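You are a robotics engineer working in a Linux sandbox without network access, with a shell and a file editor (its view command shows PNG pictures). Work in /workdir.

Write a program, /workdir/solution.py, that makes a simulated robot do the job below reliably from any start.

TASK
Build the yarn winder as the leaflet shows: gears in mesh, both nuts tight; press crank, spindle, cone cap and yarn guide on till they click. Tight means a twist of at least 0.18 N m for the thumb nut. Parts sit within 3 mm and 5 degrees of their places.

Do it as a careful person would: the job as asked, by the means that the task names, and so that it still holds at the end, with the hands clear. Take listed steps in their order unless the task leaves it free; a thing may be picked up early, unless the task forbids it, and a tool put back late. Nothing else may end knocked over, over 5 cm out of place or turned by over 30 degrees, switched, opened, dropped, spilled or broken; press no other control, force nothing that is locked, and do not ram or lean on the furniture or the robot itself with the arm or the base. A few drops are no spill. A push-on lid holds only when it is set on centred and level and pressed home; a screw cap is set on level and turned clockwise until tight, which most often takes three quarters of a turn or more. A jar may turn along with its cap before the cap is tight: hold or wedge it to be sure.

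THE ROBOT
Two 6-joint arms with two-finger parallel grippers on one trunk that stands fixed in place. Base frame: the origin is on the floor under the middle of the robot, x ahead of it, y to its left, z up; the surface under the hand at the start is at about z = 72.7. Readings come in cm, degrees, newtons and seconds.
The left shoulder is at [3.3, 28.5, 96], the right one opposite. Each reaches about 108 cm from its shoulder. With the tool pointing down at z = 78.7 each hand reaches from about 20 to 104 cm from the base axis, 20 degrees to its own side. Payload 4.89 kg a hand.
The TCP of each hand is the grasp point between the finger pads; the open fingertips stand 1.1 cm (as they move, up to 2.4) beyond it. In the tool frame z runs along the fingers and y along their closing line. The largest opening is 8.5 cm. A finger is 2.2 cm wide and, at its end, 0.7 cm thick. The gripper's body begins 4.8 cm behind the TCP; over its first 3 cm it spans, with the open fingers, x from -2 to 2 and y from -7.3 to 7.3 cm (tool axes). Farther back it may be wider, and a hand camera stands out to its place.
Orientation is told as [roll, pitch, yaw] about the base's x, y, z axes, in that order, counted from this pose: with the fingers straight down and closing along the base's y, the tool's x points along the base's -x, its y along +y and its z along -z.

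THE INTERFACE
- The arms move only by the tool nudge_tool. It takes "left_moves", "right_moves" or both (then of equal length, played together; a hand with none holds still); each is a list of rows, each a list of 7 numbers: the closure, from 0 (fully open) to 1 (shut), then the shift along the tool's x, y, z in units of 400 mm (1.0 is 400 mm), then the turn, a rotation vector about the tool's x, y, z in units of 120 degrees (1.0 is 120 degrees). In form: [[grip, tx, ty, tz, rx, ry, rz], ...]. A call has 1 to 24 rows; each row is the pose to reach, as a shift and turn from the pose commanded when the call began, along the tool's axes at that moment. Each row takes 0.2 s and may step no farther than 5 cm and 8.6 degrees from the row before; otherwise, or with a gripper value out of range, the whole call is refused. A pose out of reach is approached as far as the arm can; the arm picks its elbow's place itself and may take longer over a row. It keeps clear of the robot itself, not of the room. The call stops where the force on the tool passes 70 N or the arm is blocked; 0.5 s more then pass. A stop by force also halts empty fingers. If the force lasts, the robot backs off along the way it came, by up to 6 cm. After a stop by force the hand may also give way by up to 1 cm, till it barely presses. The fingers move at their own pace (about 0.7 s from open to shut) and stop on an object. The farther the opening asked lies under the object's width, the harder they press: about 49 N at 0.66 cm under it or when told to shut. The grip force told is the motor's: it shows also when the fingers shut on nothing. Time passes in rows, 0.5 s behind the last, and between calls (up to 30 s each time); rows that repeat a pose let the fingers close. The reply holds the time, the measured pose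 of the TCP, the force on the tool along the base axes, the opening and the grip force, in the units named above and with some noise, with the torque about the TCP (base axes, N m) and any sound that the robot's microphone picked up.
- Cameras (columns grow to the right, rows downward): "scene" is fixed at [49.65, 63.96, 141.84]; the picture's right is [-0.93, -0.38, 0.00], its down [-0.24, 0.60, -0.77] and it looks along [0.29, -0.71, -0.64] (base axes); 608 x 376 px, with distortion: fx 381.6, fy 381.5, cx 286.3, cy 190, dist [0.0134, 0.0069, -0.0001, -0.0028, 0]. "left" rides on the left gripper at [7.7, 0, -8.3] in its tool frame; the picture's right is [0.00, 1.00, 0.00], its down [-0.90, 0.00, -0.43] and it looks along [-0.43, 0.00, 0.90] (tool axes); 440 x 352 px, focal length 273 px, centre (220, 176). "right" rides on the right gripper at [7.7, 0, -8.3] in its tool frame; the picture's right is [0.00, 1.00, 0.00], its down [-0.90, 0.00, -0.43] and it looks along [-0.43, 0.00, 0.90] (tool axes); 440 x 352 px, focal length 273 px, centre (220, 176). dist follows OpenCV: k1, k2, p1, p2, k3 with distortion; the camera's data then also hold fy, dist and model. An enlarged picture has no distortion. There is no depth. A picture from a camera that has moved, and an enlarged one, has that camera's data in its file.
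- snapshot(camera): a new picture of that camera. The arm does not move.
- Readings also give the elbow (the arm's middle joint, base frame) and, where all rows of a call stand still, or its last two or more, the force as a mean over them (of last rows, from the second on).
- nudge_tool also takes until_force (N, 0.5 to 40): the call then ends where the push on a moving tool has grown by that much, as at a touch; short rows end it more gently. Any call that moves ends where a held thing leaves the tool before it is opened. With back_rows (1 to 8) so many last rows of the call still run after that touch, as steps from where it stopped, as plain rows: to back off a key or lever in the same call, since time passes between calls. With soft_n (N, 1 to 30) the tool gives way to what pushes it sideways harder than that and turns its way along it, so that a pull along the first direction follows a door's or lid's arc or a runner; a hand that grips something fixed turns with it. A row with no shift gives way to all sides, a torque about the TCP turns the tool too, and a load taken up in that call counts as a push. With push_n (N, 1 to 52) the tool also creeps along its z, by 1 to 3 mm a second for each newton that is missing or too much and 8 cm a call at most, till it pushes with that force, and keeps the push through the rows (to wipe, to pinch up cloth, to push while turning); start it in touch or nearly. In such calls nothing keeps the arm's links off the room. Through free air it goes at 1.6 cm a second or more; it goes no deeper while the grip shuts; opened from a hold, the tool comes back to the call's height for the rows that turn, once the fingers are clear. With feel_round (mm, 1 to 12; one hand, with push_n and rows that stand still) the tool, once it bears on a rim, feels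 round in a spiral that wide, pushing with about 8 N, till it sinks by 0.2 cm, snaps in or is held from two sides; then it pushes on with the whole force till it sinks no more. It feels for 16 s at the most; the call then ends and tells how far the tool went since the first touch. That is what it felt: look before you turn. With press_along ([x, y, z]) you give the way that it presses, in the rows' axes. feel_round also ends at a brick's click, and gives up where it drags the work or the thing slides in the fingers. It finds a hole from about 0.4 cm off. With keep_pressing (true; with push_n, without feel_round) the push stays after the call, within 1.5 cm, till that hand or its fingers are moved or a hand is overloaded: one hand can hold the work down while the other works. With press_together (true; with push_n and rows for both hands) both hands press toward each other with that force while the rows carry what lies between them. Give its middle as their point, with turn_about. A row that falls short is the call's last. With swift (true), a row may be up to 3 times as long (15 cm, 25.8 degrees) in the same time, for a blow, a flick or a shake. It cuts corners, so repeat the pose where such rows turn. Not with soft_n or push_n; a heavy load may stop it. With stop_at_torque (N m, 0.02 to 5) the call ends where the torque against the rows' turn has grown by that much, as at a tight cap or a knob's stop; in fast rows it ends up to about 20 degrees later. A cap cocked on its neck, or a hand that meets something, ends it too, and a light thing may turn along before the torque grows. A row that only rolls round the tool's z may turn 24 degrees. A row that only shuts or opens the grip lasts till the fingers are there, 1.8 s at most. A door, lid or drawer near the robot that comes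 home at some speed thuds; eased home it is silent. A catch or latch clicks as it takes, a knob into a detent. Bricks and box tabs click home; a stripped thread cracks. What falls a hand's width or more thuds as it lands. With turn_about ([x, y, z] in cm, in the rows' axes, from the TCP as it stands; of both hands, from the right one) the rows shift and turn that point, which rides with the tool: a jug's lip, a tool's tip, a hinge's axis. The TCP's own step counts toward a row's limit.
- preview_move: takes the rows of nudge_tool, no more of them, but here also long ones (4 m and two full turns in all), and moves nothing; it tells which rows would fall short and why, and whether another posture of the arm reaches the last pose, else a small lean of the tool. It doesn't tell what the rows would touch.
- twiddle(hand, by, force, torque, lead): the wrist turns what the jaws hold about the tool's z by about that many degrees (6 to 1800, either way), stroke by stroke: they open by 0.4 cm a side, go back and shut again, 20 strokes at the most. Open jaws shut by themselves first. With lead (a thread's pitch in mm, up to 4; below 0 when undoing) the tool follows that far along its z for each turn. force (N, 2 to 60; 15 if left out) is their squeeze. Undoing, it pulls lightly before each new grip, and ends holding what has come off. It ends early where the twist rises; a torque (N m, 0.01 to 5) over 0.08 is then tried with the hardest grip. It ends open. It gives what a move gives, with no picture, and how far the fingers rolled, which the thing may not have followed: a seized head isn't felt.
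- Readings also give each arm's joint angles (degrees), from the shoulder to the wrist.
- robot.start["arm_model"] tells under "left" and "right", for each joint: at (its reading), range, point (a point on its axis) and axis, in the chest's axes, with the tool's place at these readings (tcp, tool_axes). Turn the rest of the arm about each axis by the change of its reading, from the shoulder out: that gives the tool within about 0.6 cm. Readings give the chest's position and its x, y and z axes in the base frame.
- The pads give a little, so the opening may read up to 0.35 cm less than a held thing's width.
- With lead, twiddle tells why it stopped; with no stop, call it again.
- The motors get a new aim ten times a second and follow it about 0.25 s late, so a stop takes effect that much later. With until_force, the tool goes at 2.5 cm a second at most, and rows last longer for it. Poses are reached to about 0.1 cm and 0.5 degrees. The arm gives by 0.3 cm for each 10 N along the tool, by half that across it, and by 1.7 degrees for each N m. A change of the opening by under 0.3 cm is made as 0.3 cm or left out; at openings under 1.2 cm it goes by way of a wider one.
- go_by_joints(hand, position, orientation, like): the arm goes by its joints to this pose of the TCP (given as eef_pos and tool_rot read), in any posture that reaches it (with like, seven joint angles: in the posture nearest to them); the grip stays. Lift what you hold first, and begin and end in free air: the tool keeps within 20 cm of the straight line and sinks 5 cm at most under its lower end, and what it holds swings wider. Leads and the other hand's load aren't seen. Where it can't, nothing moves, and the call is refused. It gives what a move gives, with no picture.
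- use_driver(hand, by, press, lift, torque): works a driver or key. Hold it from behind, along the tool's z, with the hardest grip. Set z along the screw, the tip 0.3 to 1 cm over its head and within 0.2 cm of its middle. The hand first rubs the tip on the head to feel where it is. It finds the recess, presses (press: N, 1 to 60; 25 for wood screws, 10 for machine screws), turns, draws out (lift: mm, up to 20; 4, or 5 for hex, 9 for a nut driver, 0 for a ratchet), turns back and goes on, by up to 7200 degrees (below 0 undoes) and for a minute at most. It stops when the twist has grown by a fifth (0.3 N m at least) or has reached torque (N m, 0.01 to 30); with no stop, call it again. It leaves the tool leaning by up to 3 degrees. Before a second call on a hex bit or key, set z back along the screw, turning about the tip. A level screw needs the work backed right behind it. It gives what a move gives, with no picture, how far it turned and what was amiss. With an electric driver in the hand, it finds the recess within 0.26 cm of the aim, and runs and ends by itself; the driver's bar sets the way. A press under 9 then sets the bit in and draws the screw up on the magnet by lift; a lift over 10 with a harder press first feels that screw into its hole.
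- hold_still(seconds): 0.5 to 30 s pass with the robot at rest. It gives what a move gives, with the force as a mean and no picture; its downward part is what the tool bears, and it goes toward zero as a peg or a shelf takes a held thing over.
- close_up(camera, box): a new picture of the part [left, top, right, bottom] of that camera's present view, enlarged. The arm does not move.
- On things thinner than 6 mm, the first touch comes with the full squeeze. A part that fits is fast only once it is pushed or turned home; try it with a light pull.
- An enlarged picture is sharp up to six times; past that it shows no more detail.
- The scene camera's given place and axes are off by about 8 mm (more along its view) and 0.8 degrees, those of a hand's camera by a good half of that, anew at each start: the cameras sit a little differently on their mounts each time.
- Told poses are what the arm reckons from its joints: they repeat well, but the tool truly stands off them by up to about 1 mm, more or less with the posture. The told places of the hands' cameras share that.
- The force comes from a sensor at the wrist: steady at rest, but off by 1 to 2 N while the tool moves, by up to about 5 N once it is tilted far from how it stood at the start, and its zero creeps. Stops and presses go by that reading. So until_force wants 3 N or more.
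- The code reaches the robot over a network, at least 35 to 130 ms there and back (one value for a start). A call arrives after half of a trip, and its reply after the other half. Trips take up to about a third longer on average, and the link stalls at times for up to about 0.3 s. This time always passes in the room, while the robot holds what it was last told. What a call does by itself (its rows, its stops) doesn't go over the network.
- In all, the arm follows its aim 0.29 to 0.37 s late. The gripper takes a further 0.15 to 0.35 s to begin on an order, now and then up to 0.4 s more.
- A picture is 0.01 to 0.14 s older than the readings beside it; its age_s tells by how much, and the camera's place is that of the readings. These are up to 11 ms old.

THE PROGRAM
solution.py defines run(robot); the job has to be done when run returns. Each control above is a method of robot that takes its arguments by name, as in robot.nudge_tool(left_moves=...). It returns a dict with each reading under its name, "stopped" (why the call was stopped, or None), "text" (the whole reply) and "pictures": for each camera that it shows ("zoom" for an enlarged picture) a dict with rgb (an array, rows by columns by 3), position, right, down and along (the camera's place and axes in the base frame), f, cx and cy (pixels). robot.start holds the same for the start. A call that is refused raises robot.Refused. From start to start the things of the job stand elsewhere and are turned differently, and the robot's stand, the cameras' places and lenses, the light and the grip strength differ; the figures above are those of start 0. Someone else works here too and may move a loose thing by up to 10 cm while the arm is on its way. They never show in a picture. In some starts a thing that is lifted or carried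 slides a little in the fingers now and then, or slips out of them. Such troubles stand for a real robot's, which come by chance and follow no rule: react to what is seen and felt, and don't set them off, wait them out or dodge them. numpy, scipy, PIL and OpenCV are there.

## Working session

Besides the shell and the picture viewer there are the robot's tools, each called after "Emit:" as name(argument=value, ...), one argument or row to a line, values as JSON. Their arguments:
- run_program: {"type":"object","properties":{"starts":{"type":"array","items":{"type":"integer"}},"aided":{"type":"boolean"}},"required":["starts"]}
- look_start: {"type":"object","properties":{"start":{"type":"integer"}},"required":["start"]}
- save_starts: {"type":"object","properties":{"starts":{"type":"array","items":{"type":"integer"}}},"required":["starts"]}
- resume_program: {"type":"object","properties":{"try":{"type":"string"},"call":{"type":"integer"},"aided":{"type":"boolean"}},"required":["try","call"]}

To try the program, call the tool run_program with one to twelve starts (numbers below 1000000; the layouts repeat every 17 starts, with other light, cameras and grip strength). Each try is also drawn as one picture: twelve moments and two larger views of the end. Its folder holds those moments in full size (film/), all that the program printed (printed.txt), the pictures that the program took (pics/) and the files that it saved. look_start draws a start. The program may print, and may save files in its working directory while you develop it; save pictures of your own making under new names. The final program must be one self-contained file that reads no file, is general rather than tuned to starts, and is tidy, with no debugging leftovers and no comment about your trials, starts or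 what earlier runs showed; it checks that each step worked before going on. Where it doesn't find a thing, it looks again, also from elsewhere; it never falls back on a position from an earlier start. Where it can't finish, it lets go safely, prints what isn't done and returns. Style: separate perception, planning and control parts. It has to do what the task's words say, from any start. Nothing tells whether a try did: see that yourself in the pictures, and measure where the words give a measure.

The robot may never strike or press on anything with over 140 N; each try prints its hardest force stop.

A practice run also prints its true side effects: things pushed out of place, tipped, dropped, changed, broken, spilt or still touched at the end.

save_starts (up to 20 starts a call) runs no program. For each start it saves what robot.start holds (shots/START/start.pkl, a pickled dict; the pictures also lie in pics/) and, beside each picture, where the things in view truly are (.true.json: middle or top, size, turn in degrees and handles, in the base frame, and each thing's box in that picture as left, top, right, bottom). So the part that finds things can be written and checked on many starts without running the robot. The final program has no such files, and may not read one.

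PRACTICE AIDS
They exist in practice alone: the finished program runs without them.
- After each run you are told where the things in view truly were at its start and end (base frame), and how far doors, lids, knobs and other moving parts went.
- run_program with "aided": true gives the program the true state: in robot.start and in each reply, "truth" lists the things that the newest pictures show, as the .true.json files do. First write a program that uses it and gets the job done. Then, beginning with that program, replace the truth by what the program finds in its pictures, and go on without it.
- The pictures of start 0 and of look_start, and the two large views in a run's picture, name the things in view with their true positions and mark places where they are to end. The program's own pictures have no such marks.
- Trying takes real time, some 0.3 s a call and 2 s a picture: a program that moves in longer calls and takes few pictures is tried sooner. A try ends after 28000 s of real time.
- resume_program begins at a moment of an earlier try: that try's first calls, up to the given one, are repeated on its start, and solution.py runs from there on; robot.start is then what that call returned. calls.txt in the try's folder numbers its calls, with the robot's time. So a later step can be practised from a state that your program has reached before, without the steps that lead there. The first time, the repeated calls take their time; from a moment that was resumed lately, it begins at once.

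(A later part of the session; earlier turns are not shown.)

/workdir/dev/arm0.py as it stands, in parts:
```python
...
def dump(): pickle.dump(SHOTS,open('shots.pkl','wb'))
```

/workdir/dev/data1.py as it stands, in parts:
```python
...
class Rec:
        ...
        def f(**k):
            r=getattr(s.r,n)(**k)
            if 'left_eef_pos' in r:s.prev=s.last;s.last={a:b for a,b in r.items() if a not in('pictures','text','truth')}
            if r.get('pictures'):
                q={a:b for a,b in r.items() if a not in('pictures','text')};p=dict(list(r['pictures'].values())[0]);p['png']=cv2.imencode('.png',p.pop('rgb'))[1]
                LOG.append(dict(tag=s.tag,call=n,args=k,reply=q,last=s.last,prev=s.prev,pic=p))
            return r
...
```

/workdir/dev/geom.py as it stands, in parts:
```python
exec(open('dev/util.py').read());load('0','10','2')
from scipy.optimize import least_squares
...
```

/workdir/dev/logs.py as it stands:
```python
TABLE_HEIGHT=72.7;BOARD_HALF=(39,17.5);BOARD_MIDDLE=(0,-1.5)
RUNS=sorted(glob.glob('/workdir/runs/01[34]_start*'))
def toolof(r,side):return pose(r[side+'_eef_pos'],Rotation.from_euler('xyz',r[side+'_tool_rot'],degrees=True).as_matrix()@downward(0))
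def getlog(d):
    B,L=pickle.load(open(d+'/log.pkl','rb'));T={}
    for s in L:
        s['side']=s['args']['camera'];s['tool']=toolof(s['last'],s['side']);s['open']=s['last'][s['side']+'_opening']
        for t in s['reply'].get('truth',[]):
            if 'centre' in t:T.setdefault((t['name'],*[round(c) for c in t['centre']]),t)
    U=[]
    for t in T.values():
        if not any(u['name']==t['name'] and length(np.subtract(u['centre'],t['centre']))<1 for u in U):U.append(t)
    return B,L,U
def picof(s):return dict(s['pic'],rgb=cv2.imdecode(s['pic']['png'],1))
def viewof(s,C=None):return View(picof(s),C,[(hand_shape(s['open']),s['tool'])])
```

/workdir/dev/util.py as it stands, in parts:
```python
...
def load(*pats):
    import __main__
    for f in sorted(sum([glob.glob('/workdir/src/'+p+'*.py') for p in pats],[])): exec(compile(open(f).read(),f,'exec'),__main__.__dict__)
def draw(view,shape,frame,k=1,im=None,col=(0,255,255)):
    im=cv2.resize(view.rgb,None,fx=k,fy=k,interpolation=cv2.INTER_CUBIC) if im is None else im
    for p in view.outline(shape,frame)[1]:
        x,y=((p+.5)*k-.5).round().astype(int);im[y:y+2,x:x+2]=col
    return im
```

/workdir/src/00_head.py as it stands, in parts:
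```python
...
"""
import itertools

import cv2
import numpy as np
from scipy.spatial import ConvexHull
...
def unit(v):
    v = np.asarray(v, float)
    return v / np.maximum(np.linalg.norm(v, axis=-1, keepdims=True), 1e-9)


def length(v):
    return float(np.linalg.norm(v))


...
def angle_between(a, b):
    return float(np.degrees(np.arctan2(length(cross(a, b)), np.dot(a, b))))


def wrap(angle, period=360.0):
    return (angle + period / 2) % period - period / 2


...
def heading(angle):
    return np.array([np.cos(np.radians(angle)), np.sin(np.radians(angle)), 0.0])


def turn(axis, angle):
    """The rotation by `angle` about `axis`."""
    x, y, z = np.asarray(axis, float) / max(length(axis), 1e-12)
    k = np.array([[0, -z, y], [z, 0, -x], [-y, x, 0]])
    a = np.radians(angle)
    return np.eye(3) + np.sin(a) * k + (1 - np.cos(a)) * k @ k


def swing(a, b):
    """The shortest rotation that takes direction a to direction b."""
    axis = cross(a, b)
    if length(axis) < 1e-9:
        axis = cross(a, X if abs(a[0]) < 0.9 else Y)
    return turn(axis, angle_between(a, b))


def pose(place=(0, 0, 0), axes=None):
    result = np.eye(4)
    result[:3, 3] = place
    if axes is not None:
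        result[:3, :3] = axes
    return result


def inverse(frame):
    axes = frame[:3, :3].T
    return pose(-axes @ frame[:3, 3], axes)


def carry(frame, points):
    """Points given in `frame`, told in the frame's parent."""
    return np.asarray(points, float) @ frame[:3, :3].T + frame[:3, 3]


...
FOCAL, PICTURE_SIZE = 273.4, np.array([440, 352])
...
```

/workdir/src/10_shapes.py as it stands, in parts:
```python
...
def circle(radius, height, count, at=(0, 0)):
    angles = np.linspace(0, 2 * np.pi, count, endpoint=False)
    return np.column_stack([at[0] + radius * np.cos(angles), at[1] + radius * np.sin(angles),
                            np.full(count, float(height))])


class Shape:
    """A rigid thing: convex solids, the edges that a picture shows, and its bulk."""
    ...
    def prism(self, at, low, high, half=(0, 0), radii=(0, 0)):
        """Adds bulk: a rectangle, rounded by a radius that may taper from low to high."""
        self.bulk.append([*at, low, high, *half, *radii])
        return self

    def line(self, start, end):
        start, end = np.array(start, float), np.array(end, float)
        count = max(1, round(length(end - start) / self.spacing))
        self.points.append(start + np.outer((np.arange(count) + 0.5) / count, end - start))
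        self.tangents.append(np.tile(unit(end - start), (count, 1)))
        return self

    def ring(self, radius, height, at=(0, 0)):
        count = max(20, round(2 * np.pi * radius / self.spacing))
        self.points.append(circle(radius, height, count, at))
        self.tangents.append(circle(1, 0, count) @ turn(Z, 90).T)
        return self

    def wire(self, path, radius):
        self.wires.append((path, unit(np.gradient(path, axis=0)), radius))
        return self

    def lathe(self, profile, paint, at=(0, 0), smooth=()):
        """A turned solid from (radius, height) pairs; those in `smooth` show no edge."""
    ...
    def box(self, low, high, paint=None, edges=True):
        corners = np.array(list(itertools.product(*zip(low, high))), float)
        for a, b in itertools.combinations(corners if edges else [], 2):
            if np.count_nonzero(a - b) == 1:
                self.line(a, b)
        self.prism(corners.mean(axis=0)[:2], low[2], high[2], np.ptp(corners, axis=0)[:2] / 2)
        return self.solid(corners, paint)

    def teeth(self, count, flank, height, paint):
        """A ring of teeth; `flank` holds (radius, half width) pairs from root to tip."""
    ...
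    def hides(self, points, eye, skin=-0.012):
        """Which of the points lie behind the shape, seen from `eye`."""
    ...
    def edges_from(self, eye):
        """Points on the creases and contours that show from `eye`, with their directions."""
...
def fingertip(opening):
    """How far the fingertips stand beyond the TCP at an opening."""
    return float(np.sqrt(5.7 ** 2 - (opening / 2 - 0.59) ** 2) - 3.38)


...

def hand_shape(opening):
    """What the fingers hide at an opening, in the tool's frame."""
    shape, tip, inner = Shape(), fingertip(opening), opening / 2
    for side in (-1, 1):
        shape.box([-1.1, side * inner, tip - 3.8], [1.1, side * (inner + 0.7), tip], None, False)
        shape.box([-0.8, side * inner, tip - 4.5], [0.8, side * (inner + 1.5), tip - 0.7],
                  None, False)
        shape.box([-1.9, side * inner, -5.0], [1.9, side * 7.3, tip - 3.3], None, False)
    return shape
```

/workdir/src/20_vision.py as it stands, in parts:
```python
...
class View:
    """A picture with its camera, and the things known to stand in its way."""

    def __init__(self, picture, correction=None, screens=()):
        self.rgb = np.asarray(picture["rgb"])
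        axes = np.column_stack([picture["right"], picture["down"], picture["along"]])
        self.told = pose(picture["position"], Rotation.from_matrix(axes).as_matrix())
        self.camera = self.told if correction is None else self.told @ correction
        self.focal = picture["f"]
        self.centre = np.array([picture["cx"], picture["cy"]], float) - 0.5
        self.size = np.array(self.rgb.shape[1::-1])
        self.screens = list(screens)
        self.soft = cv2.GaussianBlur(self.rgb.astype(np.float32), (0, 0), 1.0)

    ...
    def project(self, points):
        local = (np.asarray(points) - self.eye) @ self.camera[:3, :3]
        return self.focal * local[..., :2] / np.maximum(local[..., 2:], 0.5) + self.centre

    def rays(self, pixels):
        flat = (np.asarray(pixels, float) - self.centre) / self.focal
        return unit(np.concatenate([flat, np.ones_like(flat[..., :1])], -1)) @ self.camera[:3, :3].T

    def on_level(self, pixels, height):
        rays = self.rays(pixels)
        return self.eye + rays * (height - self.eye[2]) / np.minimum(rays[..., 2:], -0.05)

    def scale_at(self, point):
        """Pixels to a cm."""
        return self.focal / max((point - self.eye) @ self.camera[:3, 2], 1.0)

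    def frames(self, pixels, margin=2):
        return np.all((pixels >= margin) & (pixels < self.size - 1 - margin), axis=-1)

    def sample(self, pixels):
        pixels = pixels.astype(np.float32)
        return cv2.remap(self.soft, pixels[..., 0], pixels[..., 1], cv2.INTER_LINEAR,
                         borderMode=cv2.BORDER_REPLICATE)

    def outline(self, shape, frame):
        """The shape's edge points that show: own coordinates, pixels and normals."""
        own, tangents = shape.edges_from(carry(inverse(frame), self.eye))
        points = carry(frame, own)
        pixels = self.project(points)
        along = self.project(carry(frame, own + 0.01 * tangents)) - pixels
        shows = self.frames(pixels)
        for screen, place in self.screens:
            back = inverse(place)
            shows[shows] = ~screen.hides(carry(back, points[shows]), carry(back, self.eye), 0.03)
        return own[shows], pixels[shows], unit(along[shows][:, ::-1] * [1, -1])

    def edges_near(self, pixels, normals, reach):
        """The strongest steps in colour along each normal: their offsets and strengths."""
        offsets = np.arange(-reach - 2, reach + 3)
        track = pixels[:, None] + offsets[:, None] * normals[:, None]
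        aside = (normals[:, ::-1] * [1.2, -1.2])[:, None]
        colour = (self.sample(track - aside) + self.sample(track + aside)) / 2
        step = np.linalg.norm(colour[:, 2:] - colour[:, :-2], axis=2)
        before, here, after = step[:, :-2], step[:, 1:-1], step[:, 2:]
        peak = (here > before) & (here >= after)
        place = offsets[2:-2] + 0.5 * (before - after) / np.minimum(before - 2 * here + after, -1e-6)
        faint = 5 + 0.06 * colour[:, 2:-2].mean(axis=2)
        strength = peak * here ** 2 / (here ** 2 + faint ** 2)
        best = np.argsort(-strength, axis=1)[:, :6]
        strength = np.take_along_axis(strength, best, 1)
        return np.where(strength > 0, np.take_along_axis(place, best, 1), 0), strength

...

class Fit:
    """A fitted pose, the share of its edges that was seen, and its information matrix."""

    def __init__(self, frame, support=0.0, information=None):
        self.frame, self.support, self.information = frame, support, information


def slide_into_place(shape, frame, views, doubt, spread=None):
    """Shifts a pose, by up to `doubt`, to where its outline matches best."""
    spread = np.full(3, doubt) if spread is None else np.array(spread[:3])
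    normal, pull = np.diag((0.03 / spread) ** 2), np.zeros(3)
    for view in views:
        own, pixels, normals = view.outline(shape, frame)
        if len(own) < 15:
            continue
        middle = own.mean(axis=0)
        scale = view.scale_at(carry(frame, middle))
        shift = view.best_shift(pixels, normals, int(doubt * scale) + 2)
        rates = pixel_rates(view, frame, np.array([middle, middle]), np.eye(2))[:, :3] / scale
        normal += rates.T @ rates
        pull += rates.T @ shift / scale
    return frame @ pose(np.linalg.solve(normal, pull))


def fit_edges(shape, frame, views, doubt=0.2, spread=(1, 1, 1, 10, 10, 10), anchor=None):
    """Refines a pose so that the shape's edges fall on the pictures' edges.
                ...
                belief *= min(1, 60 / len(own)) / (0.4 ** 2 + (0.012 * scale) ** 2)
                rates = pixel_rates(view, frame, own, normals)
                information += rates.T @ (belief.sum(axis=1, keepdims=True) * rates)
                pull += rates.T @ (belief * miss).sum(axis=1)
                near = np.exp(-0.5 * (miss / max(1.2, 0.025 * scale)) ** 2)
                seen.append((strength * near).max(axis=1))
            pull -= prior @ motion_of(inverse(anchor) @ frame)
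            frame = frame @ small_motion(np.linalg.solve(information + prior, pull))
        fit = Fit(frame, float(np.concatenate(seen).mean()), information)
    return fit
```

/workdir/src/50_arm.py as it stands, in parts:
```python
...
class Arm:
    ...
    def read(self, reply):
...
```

View /tmp/m.png

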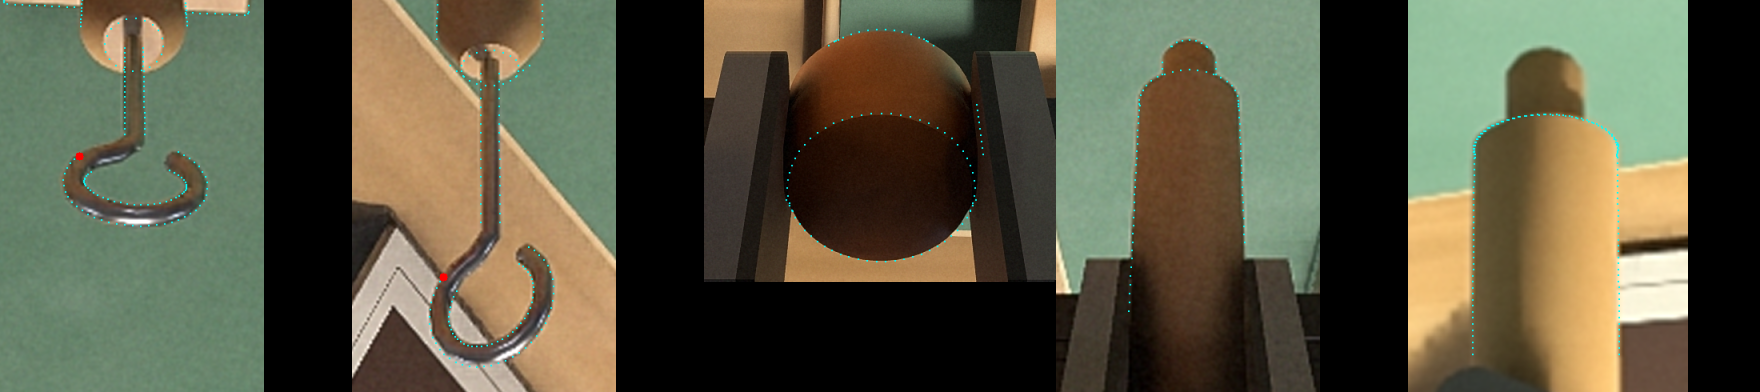

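```bash
cd /workdir && cat > src/15_parts.py <<'E'
# ---------------------------------------------------------------------------
# The kit
# ---------------------------------------------------------------------------

TABLE_HEIGHT = 72.7
BOARD_MIDDLE, BOARD_HALF, BOARD_THICKNESS = np.array([0, -1.5]), np.array([39.4, 17.9]), 0.8
DECK = 2.4
STUDS = (-11.5, 7.8)
LARGE_AXLE, IDLER_AXLE, SMALL_AXLE, GUIDE_SOCKET = -5.99, -0.19, 3.61, 11.8

# A stretch of a part that the fingers can close across: where its axis stands, from
# which height to which it runs, and how wide it is at these two ends.
Handle = namedtuple("Handle", "x low high widths")


class Part:
    """A kind of part.

    `period` is the turn about its axis after which it looks the same (0 if it is round).
    `rests` tells, in its own axes, which way is up when it lies other than upright.
    """

    def __init__(self, name, shape, handles=(), period=0.0, rests=(), fixing="slide"):
        self.name, self.shape, self.handles = name, shape, handles
        self.period, self.rests, self.fixing = period, [unit(up) for up in rests], fixing
        self.paint = shape.paints[0]
        low, high = shape.corners.min(axis=0), shape.corners.max(axis=0)
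        self.middle = (low + high) / 2
        self.size = 2 * np.linalg.norm(shape.corners - self.middle, axis=1).max()
        self.round = period < 90


def tilted(*angles):
    return [turn(Y, angle) @ Z for angle in angles]


def gear(name, count, height, paint, rests):
    tip, root = count / 8 + 0.23, count / 8 - 0.28
    shape = Shape(0.2).lathe([(root, 0), (root, 1.2)], paint, smooth=(0, 1))
    shape.lathe([(1.1, 1.2), (1.1, height - 0.15), (0.95, height)], paint, smooth=(1,))
    shape.teeth(count, [(root, 0.19), (tip - 0.22, 0.165), (tip, 0.06)], 1.2, paint)
    shape.ring(0.425, height).ring(0.425, 0)
    hub, rim = Handle(0, 1.2, height - 0.15, (2.2, 2.2)), Handle(0, 0, 1.2, (2 * tip, 2 * tip))
    return Part(name, shape, [hub if height > 3 else rim], 360 / count, tilted(*rests))


def base_shape():
    shape = Shape(0.25).box([-13.8, -5.5, 0], [13.8, 5.5, DECK], edges=False)
    rim = [(-13.8, -5.5, DECK), (13.8, -5.5, DECK), (13.8, 5.5, DECK), (-13.8, 5.5, DECK)]
    for start, end in zip(rim, rim[1:] + rim[:1]):
        shape.line(start, end)
    for x, top in ((STUDS[0], 6.4), (LARGE_AXLE, 6.6), (IDLER_AXLE, 5.5), (SMALL_AXLE, 6.6),
                   (STUDS[1], 6.4)):
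        shape.lathe([(0.4, DECK), (0.4, top - 0.15), (0.3, top)], None, (x, 0), smooth=(0, 1))
    return shape.ring(0.545, DECK, (GUIDE_SOCKET, 0))


def plate_shape():
    shape = Shape(0.25).box([-11.1, -2, 0], [11.1, 2, 0.8], "wood")
    for x, radius in ((STUDS[0], 0.47), (LARGE_AXLE, 1.19), (IDLER_AXLE, 0.49), (SMALL_AXLE, 1.19),
                      (STUDS[1], 0.47)):
        for height in (0, 0.8):
            shape.ring(radius, height, (x - np.mean(STUDS), 0))
    return shape


def sleeve_shape():
    profile = [(0.85, 0), (0.895, 0.05), (0.895, 1.75), (0.85, 1.8)]
    return Shape(0.1).lathe(profile, "black", smooth=(1, 2)).ring(0.44, 1.8).ring(0.44, 0)


def nut_shape():
    knurl = [(1.39, 0.4), (1.47, 0.48), (1.47, 1.32), (1.39, 1.4)]
    shape = Shape(0.12).lathe([(0.8, 0), (0.8, 0.4)], "brass").lathe(knurl, "brass", smooth=(1, 2))
    return shape.ring(0.43, 1.4).ring(0.43, 0)


def crank_shape():
    hub = [(1.55, 0), (1.6, 0.08), (1.6, 1.77), (1.53, 1.85)]
    knob = [(0.6, 0.9), (0.95, 1.65), (0.95, 3.6), (0.61, 4.24)]
    shape = Shape().lathe(hub, "black", smooth=(1, 2)).ring(1.22, 0)
    shape.box([-5.47, -0.75, 0.07], [-1.4, 0.75, 0.9], "black")
    return shape.lathe(knob, "wood", (-4.5, 0), smooth=(1, 2))


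def spindle_shape():
    shape = Shape().lathe([(1.6, 0), (1.6, 1.6)], "white").lathe([(2.8, 1.6), (2.8, 2.2)], "white")
    return shape.lathe([(0.5, 2.2), (0.5, 10.0), (0.4, 10.2)], "white", smooth=(1,)).ring(1.22, 0)


def cone_shape():
    return Shape().lathe([(2.2, 0), (1.45, 6.8)], "purple").ring(0.55, 6.8).ring(0.55, 0)


def cap_shape():
    profile = [(1.02, 0), (1.1, 0.2), (1.1, 1.3), (0.98, 1.6)]
    return Shape(0.1).lathe(profile, "orange", smooth=(1, 2)).ring(0.53, 0)


def guide_shape():
    shape = Shape().lathe([(0.4, 0), (0.5, 0.15), (0.5, 1.2)], "wood", smooth=(1,))
    shape.lathe([(0.9, 1.2), (0.9, 7.4), (0.49, 7.95)], "wood", smooth=(1,))
    angles = np.radians(np.linspace(-45, 228, 30))
    shape.wire(np.column_stack([0 * angles, 0.89 * np.cos(angles), 12.45 + 0.89 * np.sin(angles)]),
               0.15)
    shape.wire(np.linspace([0, 0, 8.1], [0, 0, 11.1], 20), 0.15)
    return shape.prism((0, 0), 7.95, 11.3, radii=(0.3, 0.3)).prism((0, 0), 11.3, 13.5, (0.3, 1.3))


def block_shape():
    """The block with the guide standing in it, in the guide's frame."""
    return guide_shape().box([-2.5, -2.5, -0.4], [2.5, 2.5, 1.2], "wood")


BASE = Part("base", base_shape())
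BLOCK = Part("yarn guide in its block", block_shape(), period=180)
RAILS = Shape().box([-7.5, -2.9, -1.2], [-6.4, 2.6, 0]).box([6.4, -2.9, -1.2], [7.5, 2.6, 0])
LARGE_GEAR = gear("large gear", 28, 5.35, "red", (124, 180))
IDLER_GEAR = gear("idler gear", 18, 1.7, "yellow", (90, 162, 180))
SMALL_GEAR = gear("small gear", 12, 5.35, "blue", (99, 180))
SLEEVE = Part("spacer sleeve", sleeve_shape(), [Handle(0, 0, 1.8, (1.8, 1.8))], 0, tilted(90))
PLATE = Part("bridge plate", plate_shape(), [Handle(x, 0, 0.8, (4, 4)) for x in (0, -3.5, 3.5)], 360)
NUT = Part("thumb nut", nut_shape(), [Handle(0, 0.45, 1.35, (2.95, 2.95))], 0, tilted(90, 180),
           "screw")
CRANK = Part("crank", crank_shape(), [Handle(0, 0, 1.8, (3.2, 3.2)), Handle(-4.5, 1.6, 3.7, (1.9, 1.9))],
             360, [(0.146, 0.989, 0), (0.146, -0.989, 0), (-0.4, 0, -0.91)], "click")
SPINDLE = Part("spindle", spindle_shape(), [Handle(0, 2.2, 10, (1, 1))], 0, tilted(106, 53), "click")
CONE = Part("yarn cone", cone_shape(), [Handle(0, 0, 6.8, (4.4, 2.9))], 0, tilted(96.3, 180))
CAP = Part("cone cap", cap_shape(), [Handle(0, 0.1, 1.4, (2.2, 2.2))], 0, tilted(90, 180), "click")
GUIDE = Part("yarn guide", guide_shape(), [Handle(0, 1.2, 7.4, (1.8, 1.8))], 360,
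             [heading(spin) for spin in (0, 40, 140, 180, 220, 320)], "click")

# The leaflet's steps: the part, its seat along the base and over the board, and how far
# it travels on its post or in its socket.
STEPS = [
    (LARGE_GEAR, LARGE_AXLE, DECK, 4.2),
    (IDLER_GEAR, IDLER_AXLE, DECK, 3.1),
    (SMALL_GEAR, SMALL_AXLE, DECK, 4.2),
    (SLEEVE, STUDS[0], DECK, 4.0),
    (SLEEVE, STUDS[1], DECK, 4.0),
    (PLATE, np.mean(STUDS), 4.2, 3.55),
    (NUT, STUDS[0], 5.0, 1.4),
    (NUT, STUDS[1], 5.0, 1.4),
    (CRANK, LARGE_AXLE, 6.8, 0.95),
    (SPINDLE, SMALL_AXLE, 6.8, 0.95),
    (CONE, SMALL_AXLE, 9.0, 8.0),
    (CAP, SMALL_AXLE, 15.85, 1.15),
    (GUIDE, GUIDE_SOCKET, 1.2, 1.2),
]


E
python - <<'E'
import re
p='/workdir/src/00_head.py';s=open(p).read()
s=s.replace("import itertools\n","import itertools\nfrom collections import namedtuple\nfrom functools import lru_cache\n");open(p,'w').write(s)
p='/workdir/src/20_vision.py';s=open(p).read()
a=s.index('    def __init__(self, picture');b=s.index('        self.focal')
s=s[:a]+'''    def __init__(self, picture, camera=None, screens=(), balance=1.0):
        self.rgb = np.asarray(picture["rgb"])
        axes = np.column_stack([picture["right"], picture["down"], picture["along"]])
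        self.camera = pose(picture["position"], axes) if camera is None else camera
        self.balance = balance
'''+s[b:]
a=s.index('    def outline');b=s.index('    def edges_near')
s=s[:a]+'''    def shows(self, points):
        """Which of the points are in the picture with nothing known in front of them."""
        shows = self.frames(self.project(points))
        for screen, place in self.screens:
            back = inverse(place)
            shows[shows] = ~screen.hides(carry(back, points[shows]), carry(back, self.eye), -0.03)
        return shows

    def outline(self, shape, frame):
        """The shape's edge points that show: own coordinates, pixels and normals."""
        own, tangents = shape.edges_from(carry(inverse(frame), self.eye))
        shows = self.shows(carry(frame, own))
        own, tangents = own[shows], tangents[shows]
        pixels = self.project(carry(frame, own))
        along = self.project(carry(frame, own + 0.01 * tangents)) - pixels
        return own, pixels, unit(along[:, ::-1] * [1, -1])

    def silhouette(self, shape, frame, shrink=1.0):
        """For each pixel, of the picture shrunk by a factor, which solid shows there (from 1)."""
        canvas = np.zeros((self.size[::-1] * shrink).round().astype(int), np.uint8)
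        solids = [carry(frame, solid) for solid in shape.solids]
        for index in np.argsort([-length(solid.mean(axis=0) - self.eye) for solid in solids]):
            corners = ((self.project(solids[index]) + 0.5) * shrink - 0.5) * 16
            cv2.fillConvexPoly(canvas, cv2.convexHull(corners.astype(np.int32)), int(index) + 1, shift=4)
        return canvas

'''+s[b:]
open(p,'w').write(s)
p='/workdir/src/10_shapes.py';s=open(p).read()
a=s.index('def hand_shape')
s=s[:a]+'''def hand_shape(opening):
    """What the fingers hide at an opening, in the tool's frame."""
    shape, tip, inner = Shape(), fingertip(opening), opening / 2 - 0.06
    for side in (-1, 1):
        for width, outer, root, end in ((1.16, inner + 0.8, tip - 3.8, tip + 0.06),
                                        (0.85, inner + 1.5, tip - 4.5, tip - 0.65),
                                        (1.9, min(inner + 4.5, 7.3), -5.0, tip - 3.5)):
            shape.box([-width, side * inner, root], [width, side * outer, end], edges=False)
    return shape


'''
open(p,'w').write(s)
E
cat > src/30_find.py <<'E'
# ---------------------------------------------------------------------------
# Perception: colours and search
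# ---------------------------------------------------------------------------

BOARD_COLOUR = np.array([0.79, 1.0, 0.83])
# For each paint: its hue, how far that may be off, and its least saturation.
PAINTS = {"red": (356, 13, 0.22), "blue": (220, 20, 0.3), "purple": (270, 24, 0.25),
          "yellow": (52, 11, 0.3), "orange": (22, 10, 0.5), "brass": (46, 11, 0.35),
          "wood": (34, 14, 0.22), "green": (140, 50, 0.09)}


def likeness(rgb, paint, balance=1.0, glare=0.0):
    """How much each pixel looks like a paint, from 0 to 1; white glare counts as `glare`."""
    bright = np.clip((rgb.min(axis=-1) - 190) / 40, 0, 1)
    rgb = (rgb * (balance + (1 - balance) * bright[..., None]) + 4).astype(np.float32)
    hue, saturation, value = cv2.split(cv2.cvtColor(rgb / 255, cv2.COLOR_RGB2HSV))

    def over(amount, limit, softness):
        return np.clip(0.5 + (amount - limit) / softness, 0, 1)

    if paint == "black":
        match = over(0.04 + 0.12 * value, saturation * value, 0.04)
        match *= np.maximum(over(0.36, value, 0.25), glare)
    elif paint == "white":
        match = over(0.15, saturation, 0.08) * over(value, 0.38, 0.3)
    else:
        middle, span, least = PAINTS[paint]
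        match = over(span, np.abs(wrap(hue - middle)), 0.8 * span) * over(saturation, least, least / 2)
    return np.maximum(match, glare * bright).astype(np.float32)


def white_balance(view):
    """The gains that give the board its own colour."""
    colour = np.median(view.soft[likeness(view.soft, "green") > 0.5], axis=0)
    return np.nan_to_num(BOARD_COLOUR * colour[1] / colour, nan=1.0)


def guess_winder(views):
    """Roughly where the base stands, as a gap in the middle of the green board, and how
    well the pictures agree with that."""
    xs, ys = np.arange(20, 140, 0.5), np.arange(-100, 100, 0.5)
    grid = np.dstack([*np.meshgrid(xs, ys), np.full((len(ys), len(xs)), TABLE_HEIGHT + 1)])
    green = np.zeros(grid.shape[:2], np.float32)
    for view in views:
        pixels = view.project(grid)
        shows = view.frames(pixels)
        green[shows & (green == 0)] = -1
        green[shows & (likeness(view.sample(pixels), "green") > 0.5)] = 1
    patch = np.dstack(np.meshgrid(*[np.arange(-50, 50.1, 0.5)] * 2))
    guesses = []
    for yaw in range(-140, -39, 2):
        local = patch @ turn(Z, yaw)[:2, :2]
        outside, from_base = off_board(local), (np.abs(local) - [13.8, 5.5]).max(axis=-1)
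        pattern = np.select([from_base < 0, from_base < 3, outside < 0, outside < 3], [-4, 3, 1, -1])
        score = cv2.filter2D(green, -1, pattern.astype(np.float32), borderType=cv2.BORDER_CONSTANT)
        place = grid[np.unravel_index(np.argmax(score), score.shape)]
        guesses.append((pose(place, turn(Z, yaw)), score.max() / np.abs(pattern).sum()))
    return max(guesses, key=lambda guess: guess[1])


def off_board(points):
    """How far points of the winder frame lie outside the board's edge."""
    return (np.abs(np.asarray(points)[..., :2] - BOARD_MIDDLE) - BOARD_HALF).max(axis=-1)


def blobs(view, part, scale, searched, count):
    """The pixels within `searched` where the part's paint stands out most."""
    match = likeness(view.soft, part.paint, view.balance, 0.5 if part in (NUT, IDLER_GEAR) else 0)
    score = -1
    for radius in (0.45, 0.9) if part.size > 4 else (0.45,):
        score = np.maximum(score, cv2.GaussianBlur(match, (0, 0), radius * scale)
                           - cv2.GaussianBlur(match, (0, 0), 3.5 * radius * scale))
    score -= 0.7 * cv2.GaussianBlur(match, (0, 0), (2 + part.size / 2) * scale)
    score[~searched] = 0
    for _ in range(count):
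        _, best, _, pixel = cv2.minMaxLoc(score)
        if best < 0.1:
            return
        yield pixel
        cv2.circle(score, pixel, int((1 + 0.3 * part.size) * scale), 0, -1)


def agreement(part, fit, view):
    """How well a fitted pose agrees with a picture in edges and in colour, from 0 to 1."""
    solid = view.silhouette(part.shape, fit.frame, 0.25)
    rows, columns = np.nonzero(solid)
    pixels = np.column_stack([columns, rows]) * 4 + 1.5
    depth = length(carry(fit.frame, part.middle) - view.eye)
    shows = view.shows(view.eye + (depth - min(part.size / 2, 1)) * view.rays(pixels))
    if shows.sum() < 10:
        return 0.0
    colours = view.sample(pixels[None, shows])
    paints = np.array(part.shape.paints)[solid[rows, columns][shows] - 1]
    share = sum(likeness(colours[:, paints == paint], paint, view.balance, 0.8).sum()
                for paint in set(paints)) / len(paints)
    return fit.support * min(1.0, 0.3 + share)


def attitudes(part, yaw, any_way):
    """The ways in which a part may lie: at rest on a level top, or leaning on something."""
    ups = [Z] + part.rests
    if any_way:
        ups = [turn(Z, spin) @ up for up in tilted(*range(20, 180, 20))
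               for spin in np.arange(0, 360, 360 if part.round else 30 / up[0])]
    for up in ups:
        level = abs(up[2]) > 0.999
        span = (1 if part.round else part.period) if level else 360
        for spin in np.arange(0, span, 10 if level else 20 if any_way else 15):
            yield turn(Z, yaw + spin) @ swing(up, Z)


def rough_poses(part, view, point, floor, turns):
    """Lays the part in each attitude on the floor near a point and slides it over the
    picture; gives the poses at which it matches, the best first."""
    shrink = min(1.0, (36 + 2 * part.size) / (part.size * view.scale_at(point)))
    small = cv2.resize(view.soft, tuple((view.size * shrink).round().astype(int).tolist()),
                       interpolation=cv2.INTER_AREA)
    dx, dy = (cv2.Sobel(small, cv2.CV_32F, a, 1 - a) / 4 for a in (1, 0))
    layers = []
    for angle in np.arange(8) * np.pi / 8:
        across = ((dx * np.cos(angle) + dy * np.sin(angle)) ** 2).sum(axis=2)
        whole = (dx * dx + dy * dy).sum(axis=2) + (8 + 0.15 * small.mean(axis=2)) ** 2
        layers.append(cv2.GaussianBlur((across / whole) ** 2, (0, 0), 0.7))
    paints = sorted(set(part.shape.paints))
    layers += [likeness(small, paint, view.balance, 0.7) for paint in paints]
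    reach = int((0.8 + 0.4 * part.size) * shrink * view.scale_at(point))
    layers = np.pad(np.array(layers, np.float32), [(0, 0)] + [(reach, reach + 1)] * 2)
    windows = np.lib.stride_tricks.sliding_window_view(layers, [2 * reach + 1] * 2, (1, 2))
    layer_of = 8 + np.array([paints.index(paint) for paint in [part.paint] + part.shape.paints])
    bare = copy.copy(view)
    bare.screens = []
    aim, poses = view.project(point), []
    for axes in turns:
        height = floor - ((part.shape.corners - part.middle) @ axes[2]).min()
        frame = pose(view.on_level(aim, height) - axes @ part.middle, axes)
        _, pixels, normals = bare.outline(part.shape, frame)
        solid = view.silhouette(part.shape, frame, shrink)
        fringe = (cv2.dilate(solid, np.ones((7, 7))) > 0) & (solid == 0)
        if len(pixels) < 15 or not fringe.any():
            continue
        direction = np.round(np.arctan2(normals[:, 1], normals[:, 0]) * 8 / np.pi).astype(int) % 8
        taps = ((1.0, direction, *((pixels + 0.5) * shrink).astype(int).T[::-1]),
                (0.6, layer_of[solid[solid > 0]], *np.nonzero(solid)),
                (-0.6, layer_of[solid[fringe]], *np.nonzero(fringe)))
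        score = 0
        for weight, layer, row, column in taps:
            some = np.linspace(0, len(layer) - 1, 110).astype(int)
            score = score + weight * windows[layer[some], row[some], column[some]].mean(axis=0)
        _, best, _, shift = cv2.minMaxLoc(score)
        middle = view.on_level(aim + (np.array(shift) - reach) / shrink, height)
        poses.append((best, pose(middle - axes @ part.middle, axes)))
    return [frame for _, frame in sorted(poses, key=lambda entry: -entry[0])]


def refine(part, frame, view, doubt, spread):
    """Fits a part from a pose that is nearly right; of a gear, it also finds the teeth."""
    spins = np.arange(4) * part.period / 4 if 0 < part.period < 90 else [0]
    starts = [frame @ pose(axes=turn(Z, wrap(spin, part.period or 360))) for spin in spins]
    fit = max((fit_edges(part.shape, start, [view], doubt, spread) for start in starts),
              key=lambda fit: fit.support)
    fit.score = agreement(part, fit, view)
    return fit


def recognise(part, view, point, floor, yaw):
    """The best pose for a part near a point of a picture, however it may lie."""
    fits = [Fit(pose(point))]
    for any_way in (False, True) if part.rests else (False,):
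        tried = []
        for frame in rough_poses(part, view, point, floor, attitudes(part, yaw, any_way)):
            level = part.round and abs(frame[2, 2]) > 0.999
            if level or len(tried) < 4:
                tried += [] if level else [frame]
                fit = refine(part, frame, view, 0.1 + 0.025 * part.size, (0.7, 0.7, 0.7, 6, 6, 6))
                fits.append(fit)
        best = max(fits, key=lambda fit: (fit.score - 0.35) * fit.count ** 0.5 * (fit.score > 0.35) + fit.score)
        if not 0.3 < best.score < 0.68:
            break
    return best


E
sed -i 's/^import itertools/import copy\nimport itertools/' src/00_head.py
python - <<'E'
p='/workdir/src/20_vision.py';s=open(p).read()
a=s.index('class Fit:');b=s.index('def slide_into_place')
s=s[:a]+'''class Fit:
    """A fitted pose, how many of its edge points should show and the share of them that do."""

    def __init__(self, frame, support=0.0, count=0):
        self.frame, self.support, self.count, self.score = frame, support, count, support


'''+s[b:]
s=s.replace("Fit(frame, float(np.concatenate(seen).mean()), information)","Fit(frame, float(np.concatenate(seen).mean()), sum(map(len, seen)))")
open(p,'w').write(s)
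E
cat >> dev/logs.py <<'E'
MOUNT=pickle.load(open('/workdir/dev/mount14.pkl','rb'))
NAMES={'large gear':LARGE_GEAR,'idler gear':IDLER_GEAR,'small gear':SMALL_GEAR,'spacer sleeve':SLEEVE,'bridge plate':PLATE,'thumb nut':NUT,'crank':CRANK,'cone spindle':SPINDLE,'yarn cone':CONE,'cone cap':CAP,'yarn guide':BLOCK}
class Shot:
    def __init__(s,d,L,i):
        o=L[i];s.cam=o['tool']@MOUNT[d,o['side']];s.scr=[(hand_shape(o['open']),o['tool'])];s.view=View(picof(o),s.cam,s.scr);s.bal=s.view.balance=white_balance(s.view)
        W=cv2.resize(s.view.rgb,None,fx=4,fy=4,interpolation=cv2.INTER_CUBIC)
        for k in range(12):
            t=picof(L[i+1+k])['rgb'].astype(np.float32);r=W[352*(k//4):352*(k//4+1),440*(k%4):440*(k%4+1)]
            g=(cv2.blur(r.astype(np.float32),(121,121))+1)/(cv2.blur(t,(121,121))+1);r[:]=np.where(t>250,t,t*g).clip(0,255)
        s.W=W
    def close_up(s,P,span):
        v=s.view;half=PICTURE_SIZE/2*np.clip(span*v.scale_at(P)/440,.168,.995);m=np.clip(v.project(P)+.5,half,PICTURE_SIZE-half);k=220/half[0];o=m-half
        A=np.array([[4/k,0,4*o[0]+2/k-.5],[0,4/k,4*o[1]+2/k-.5]])
        im=cv2.warpAffine(cv2.GaussianBlur(s.W,(0,0),1.5/k) if k<3 else s.W,A,(440,352),flags=cv2.INTER_CUBIC|cv2.WARP_INVERSE_MAP)
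        return View(dict(rgb=im,f=v.focal*k,cx=(v.centre[0]+.5-o[0])*k,cy=(v.centre[1]+.5-o[1])*k,right=X,down=Y,along=Z),s.cam,s.scr,s.bal)
E
sed -i '1d' dev/logs.py
cat > /tmp/a.py <<'E'
exec(open('dev/util.py').read());load('0','1','2','3');exec(open('dev/logs.py').read())
cv2.setNumThreads(1);ims=[];lab=[];RES=[]
for d in [RUNS[int(i)] for i in sys.argv[1]]:
    B0,L,T=getlog(d);tb=[t for t in T if t['name']=='winder base'][0];B=pose(np.subtract(tb['centre'],[0,0,3.39]),turn(Z,tb['yaw']));t0=time.time();n=0
    for i,o in enumerate(L):
        if o['tag']!='survey':continue
        s=Shot(d,L,i);v=s.view
        g=carry(inverse(B),v.on_level(np.dstack(np.meshgrid(np.arange(440),np.arange(352))),B[2,3]+1))
        area=(off_board(g)<14)&(g[...,1]>-24)&(cv2.dilate(v.silhouette(*s.scr[0]),np.ones((25,25)))==0);area[255:]=0;area[:8]=0;area[:,:8]=0;area[:,-8:]=0
        for name,part in NAMES.items():
            for px in blobs(v,part,6.5,area,3):
                P=v.on_level(px,B[2,3]+1);c=s.close_up(P,1.9*part.size+4);fl=B[2,3]-(.8 if off_board(carry(inverse(B),P))>0.5 else 0)
                t1=time.time();f=recognise(part,c,P,fl,tb['yaw']);n+=1;mid=carry(f.frame,part.middle)
                t=min([t for t in T if t['name']==name],key=lambda t:length(mid-t['centre']))
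                RES.append(dict(run=d[-2:],i=i,name=name,err=length(mid-t['centre']),near=length((P-t['centre'])[:2])<part.size*.5+1,tilt=angle_between(f.frame[:3,2],Z),t=t,score=f.score,sup=f.support,count=f.count,dt=time.time()-t1,at=carry(inverse(B),mid),im=cv2.resize(draw(c,part.shape,f.frame),(220,176),interpolation=cv2.INTER_AREA)))
    print(d,n,time.time()-t0)
pickle.dump(RES,open('/tmp/res%s.pkl'%sys.argv[1][0],'wb'))
E
export OMP_NUM_THREADS=1 OPENBLAS_NUM_THREADS=1; python /tmp/a.py 0 & python /tmp/a.py 4; wait
```

```text
/workdir/runs/013_start21 163 51.49138927459717Traceback (most recent call last):
  File "/tmp/a.py", line 1, in <module>
    exec(open('dev/util.py').read());load('0','1','2','3');exec(open('dev/logs.py').read())
    ~~~~^^^^^^^^^^^^^^^^^^^^^^^^^^^^
  File "<string>", line 4, in <module>
FileNotFoundError: [Errno 2] No such file or directory: '/tmp/m.png'
```

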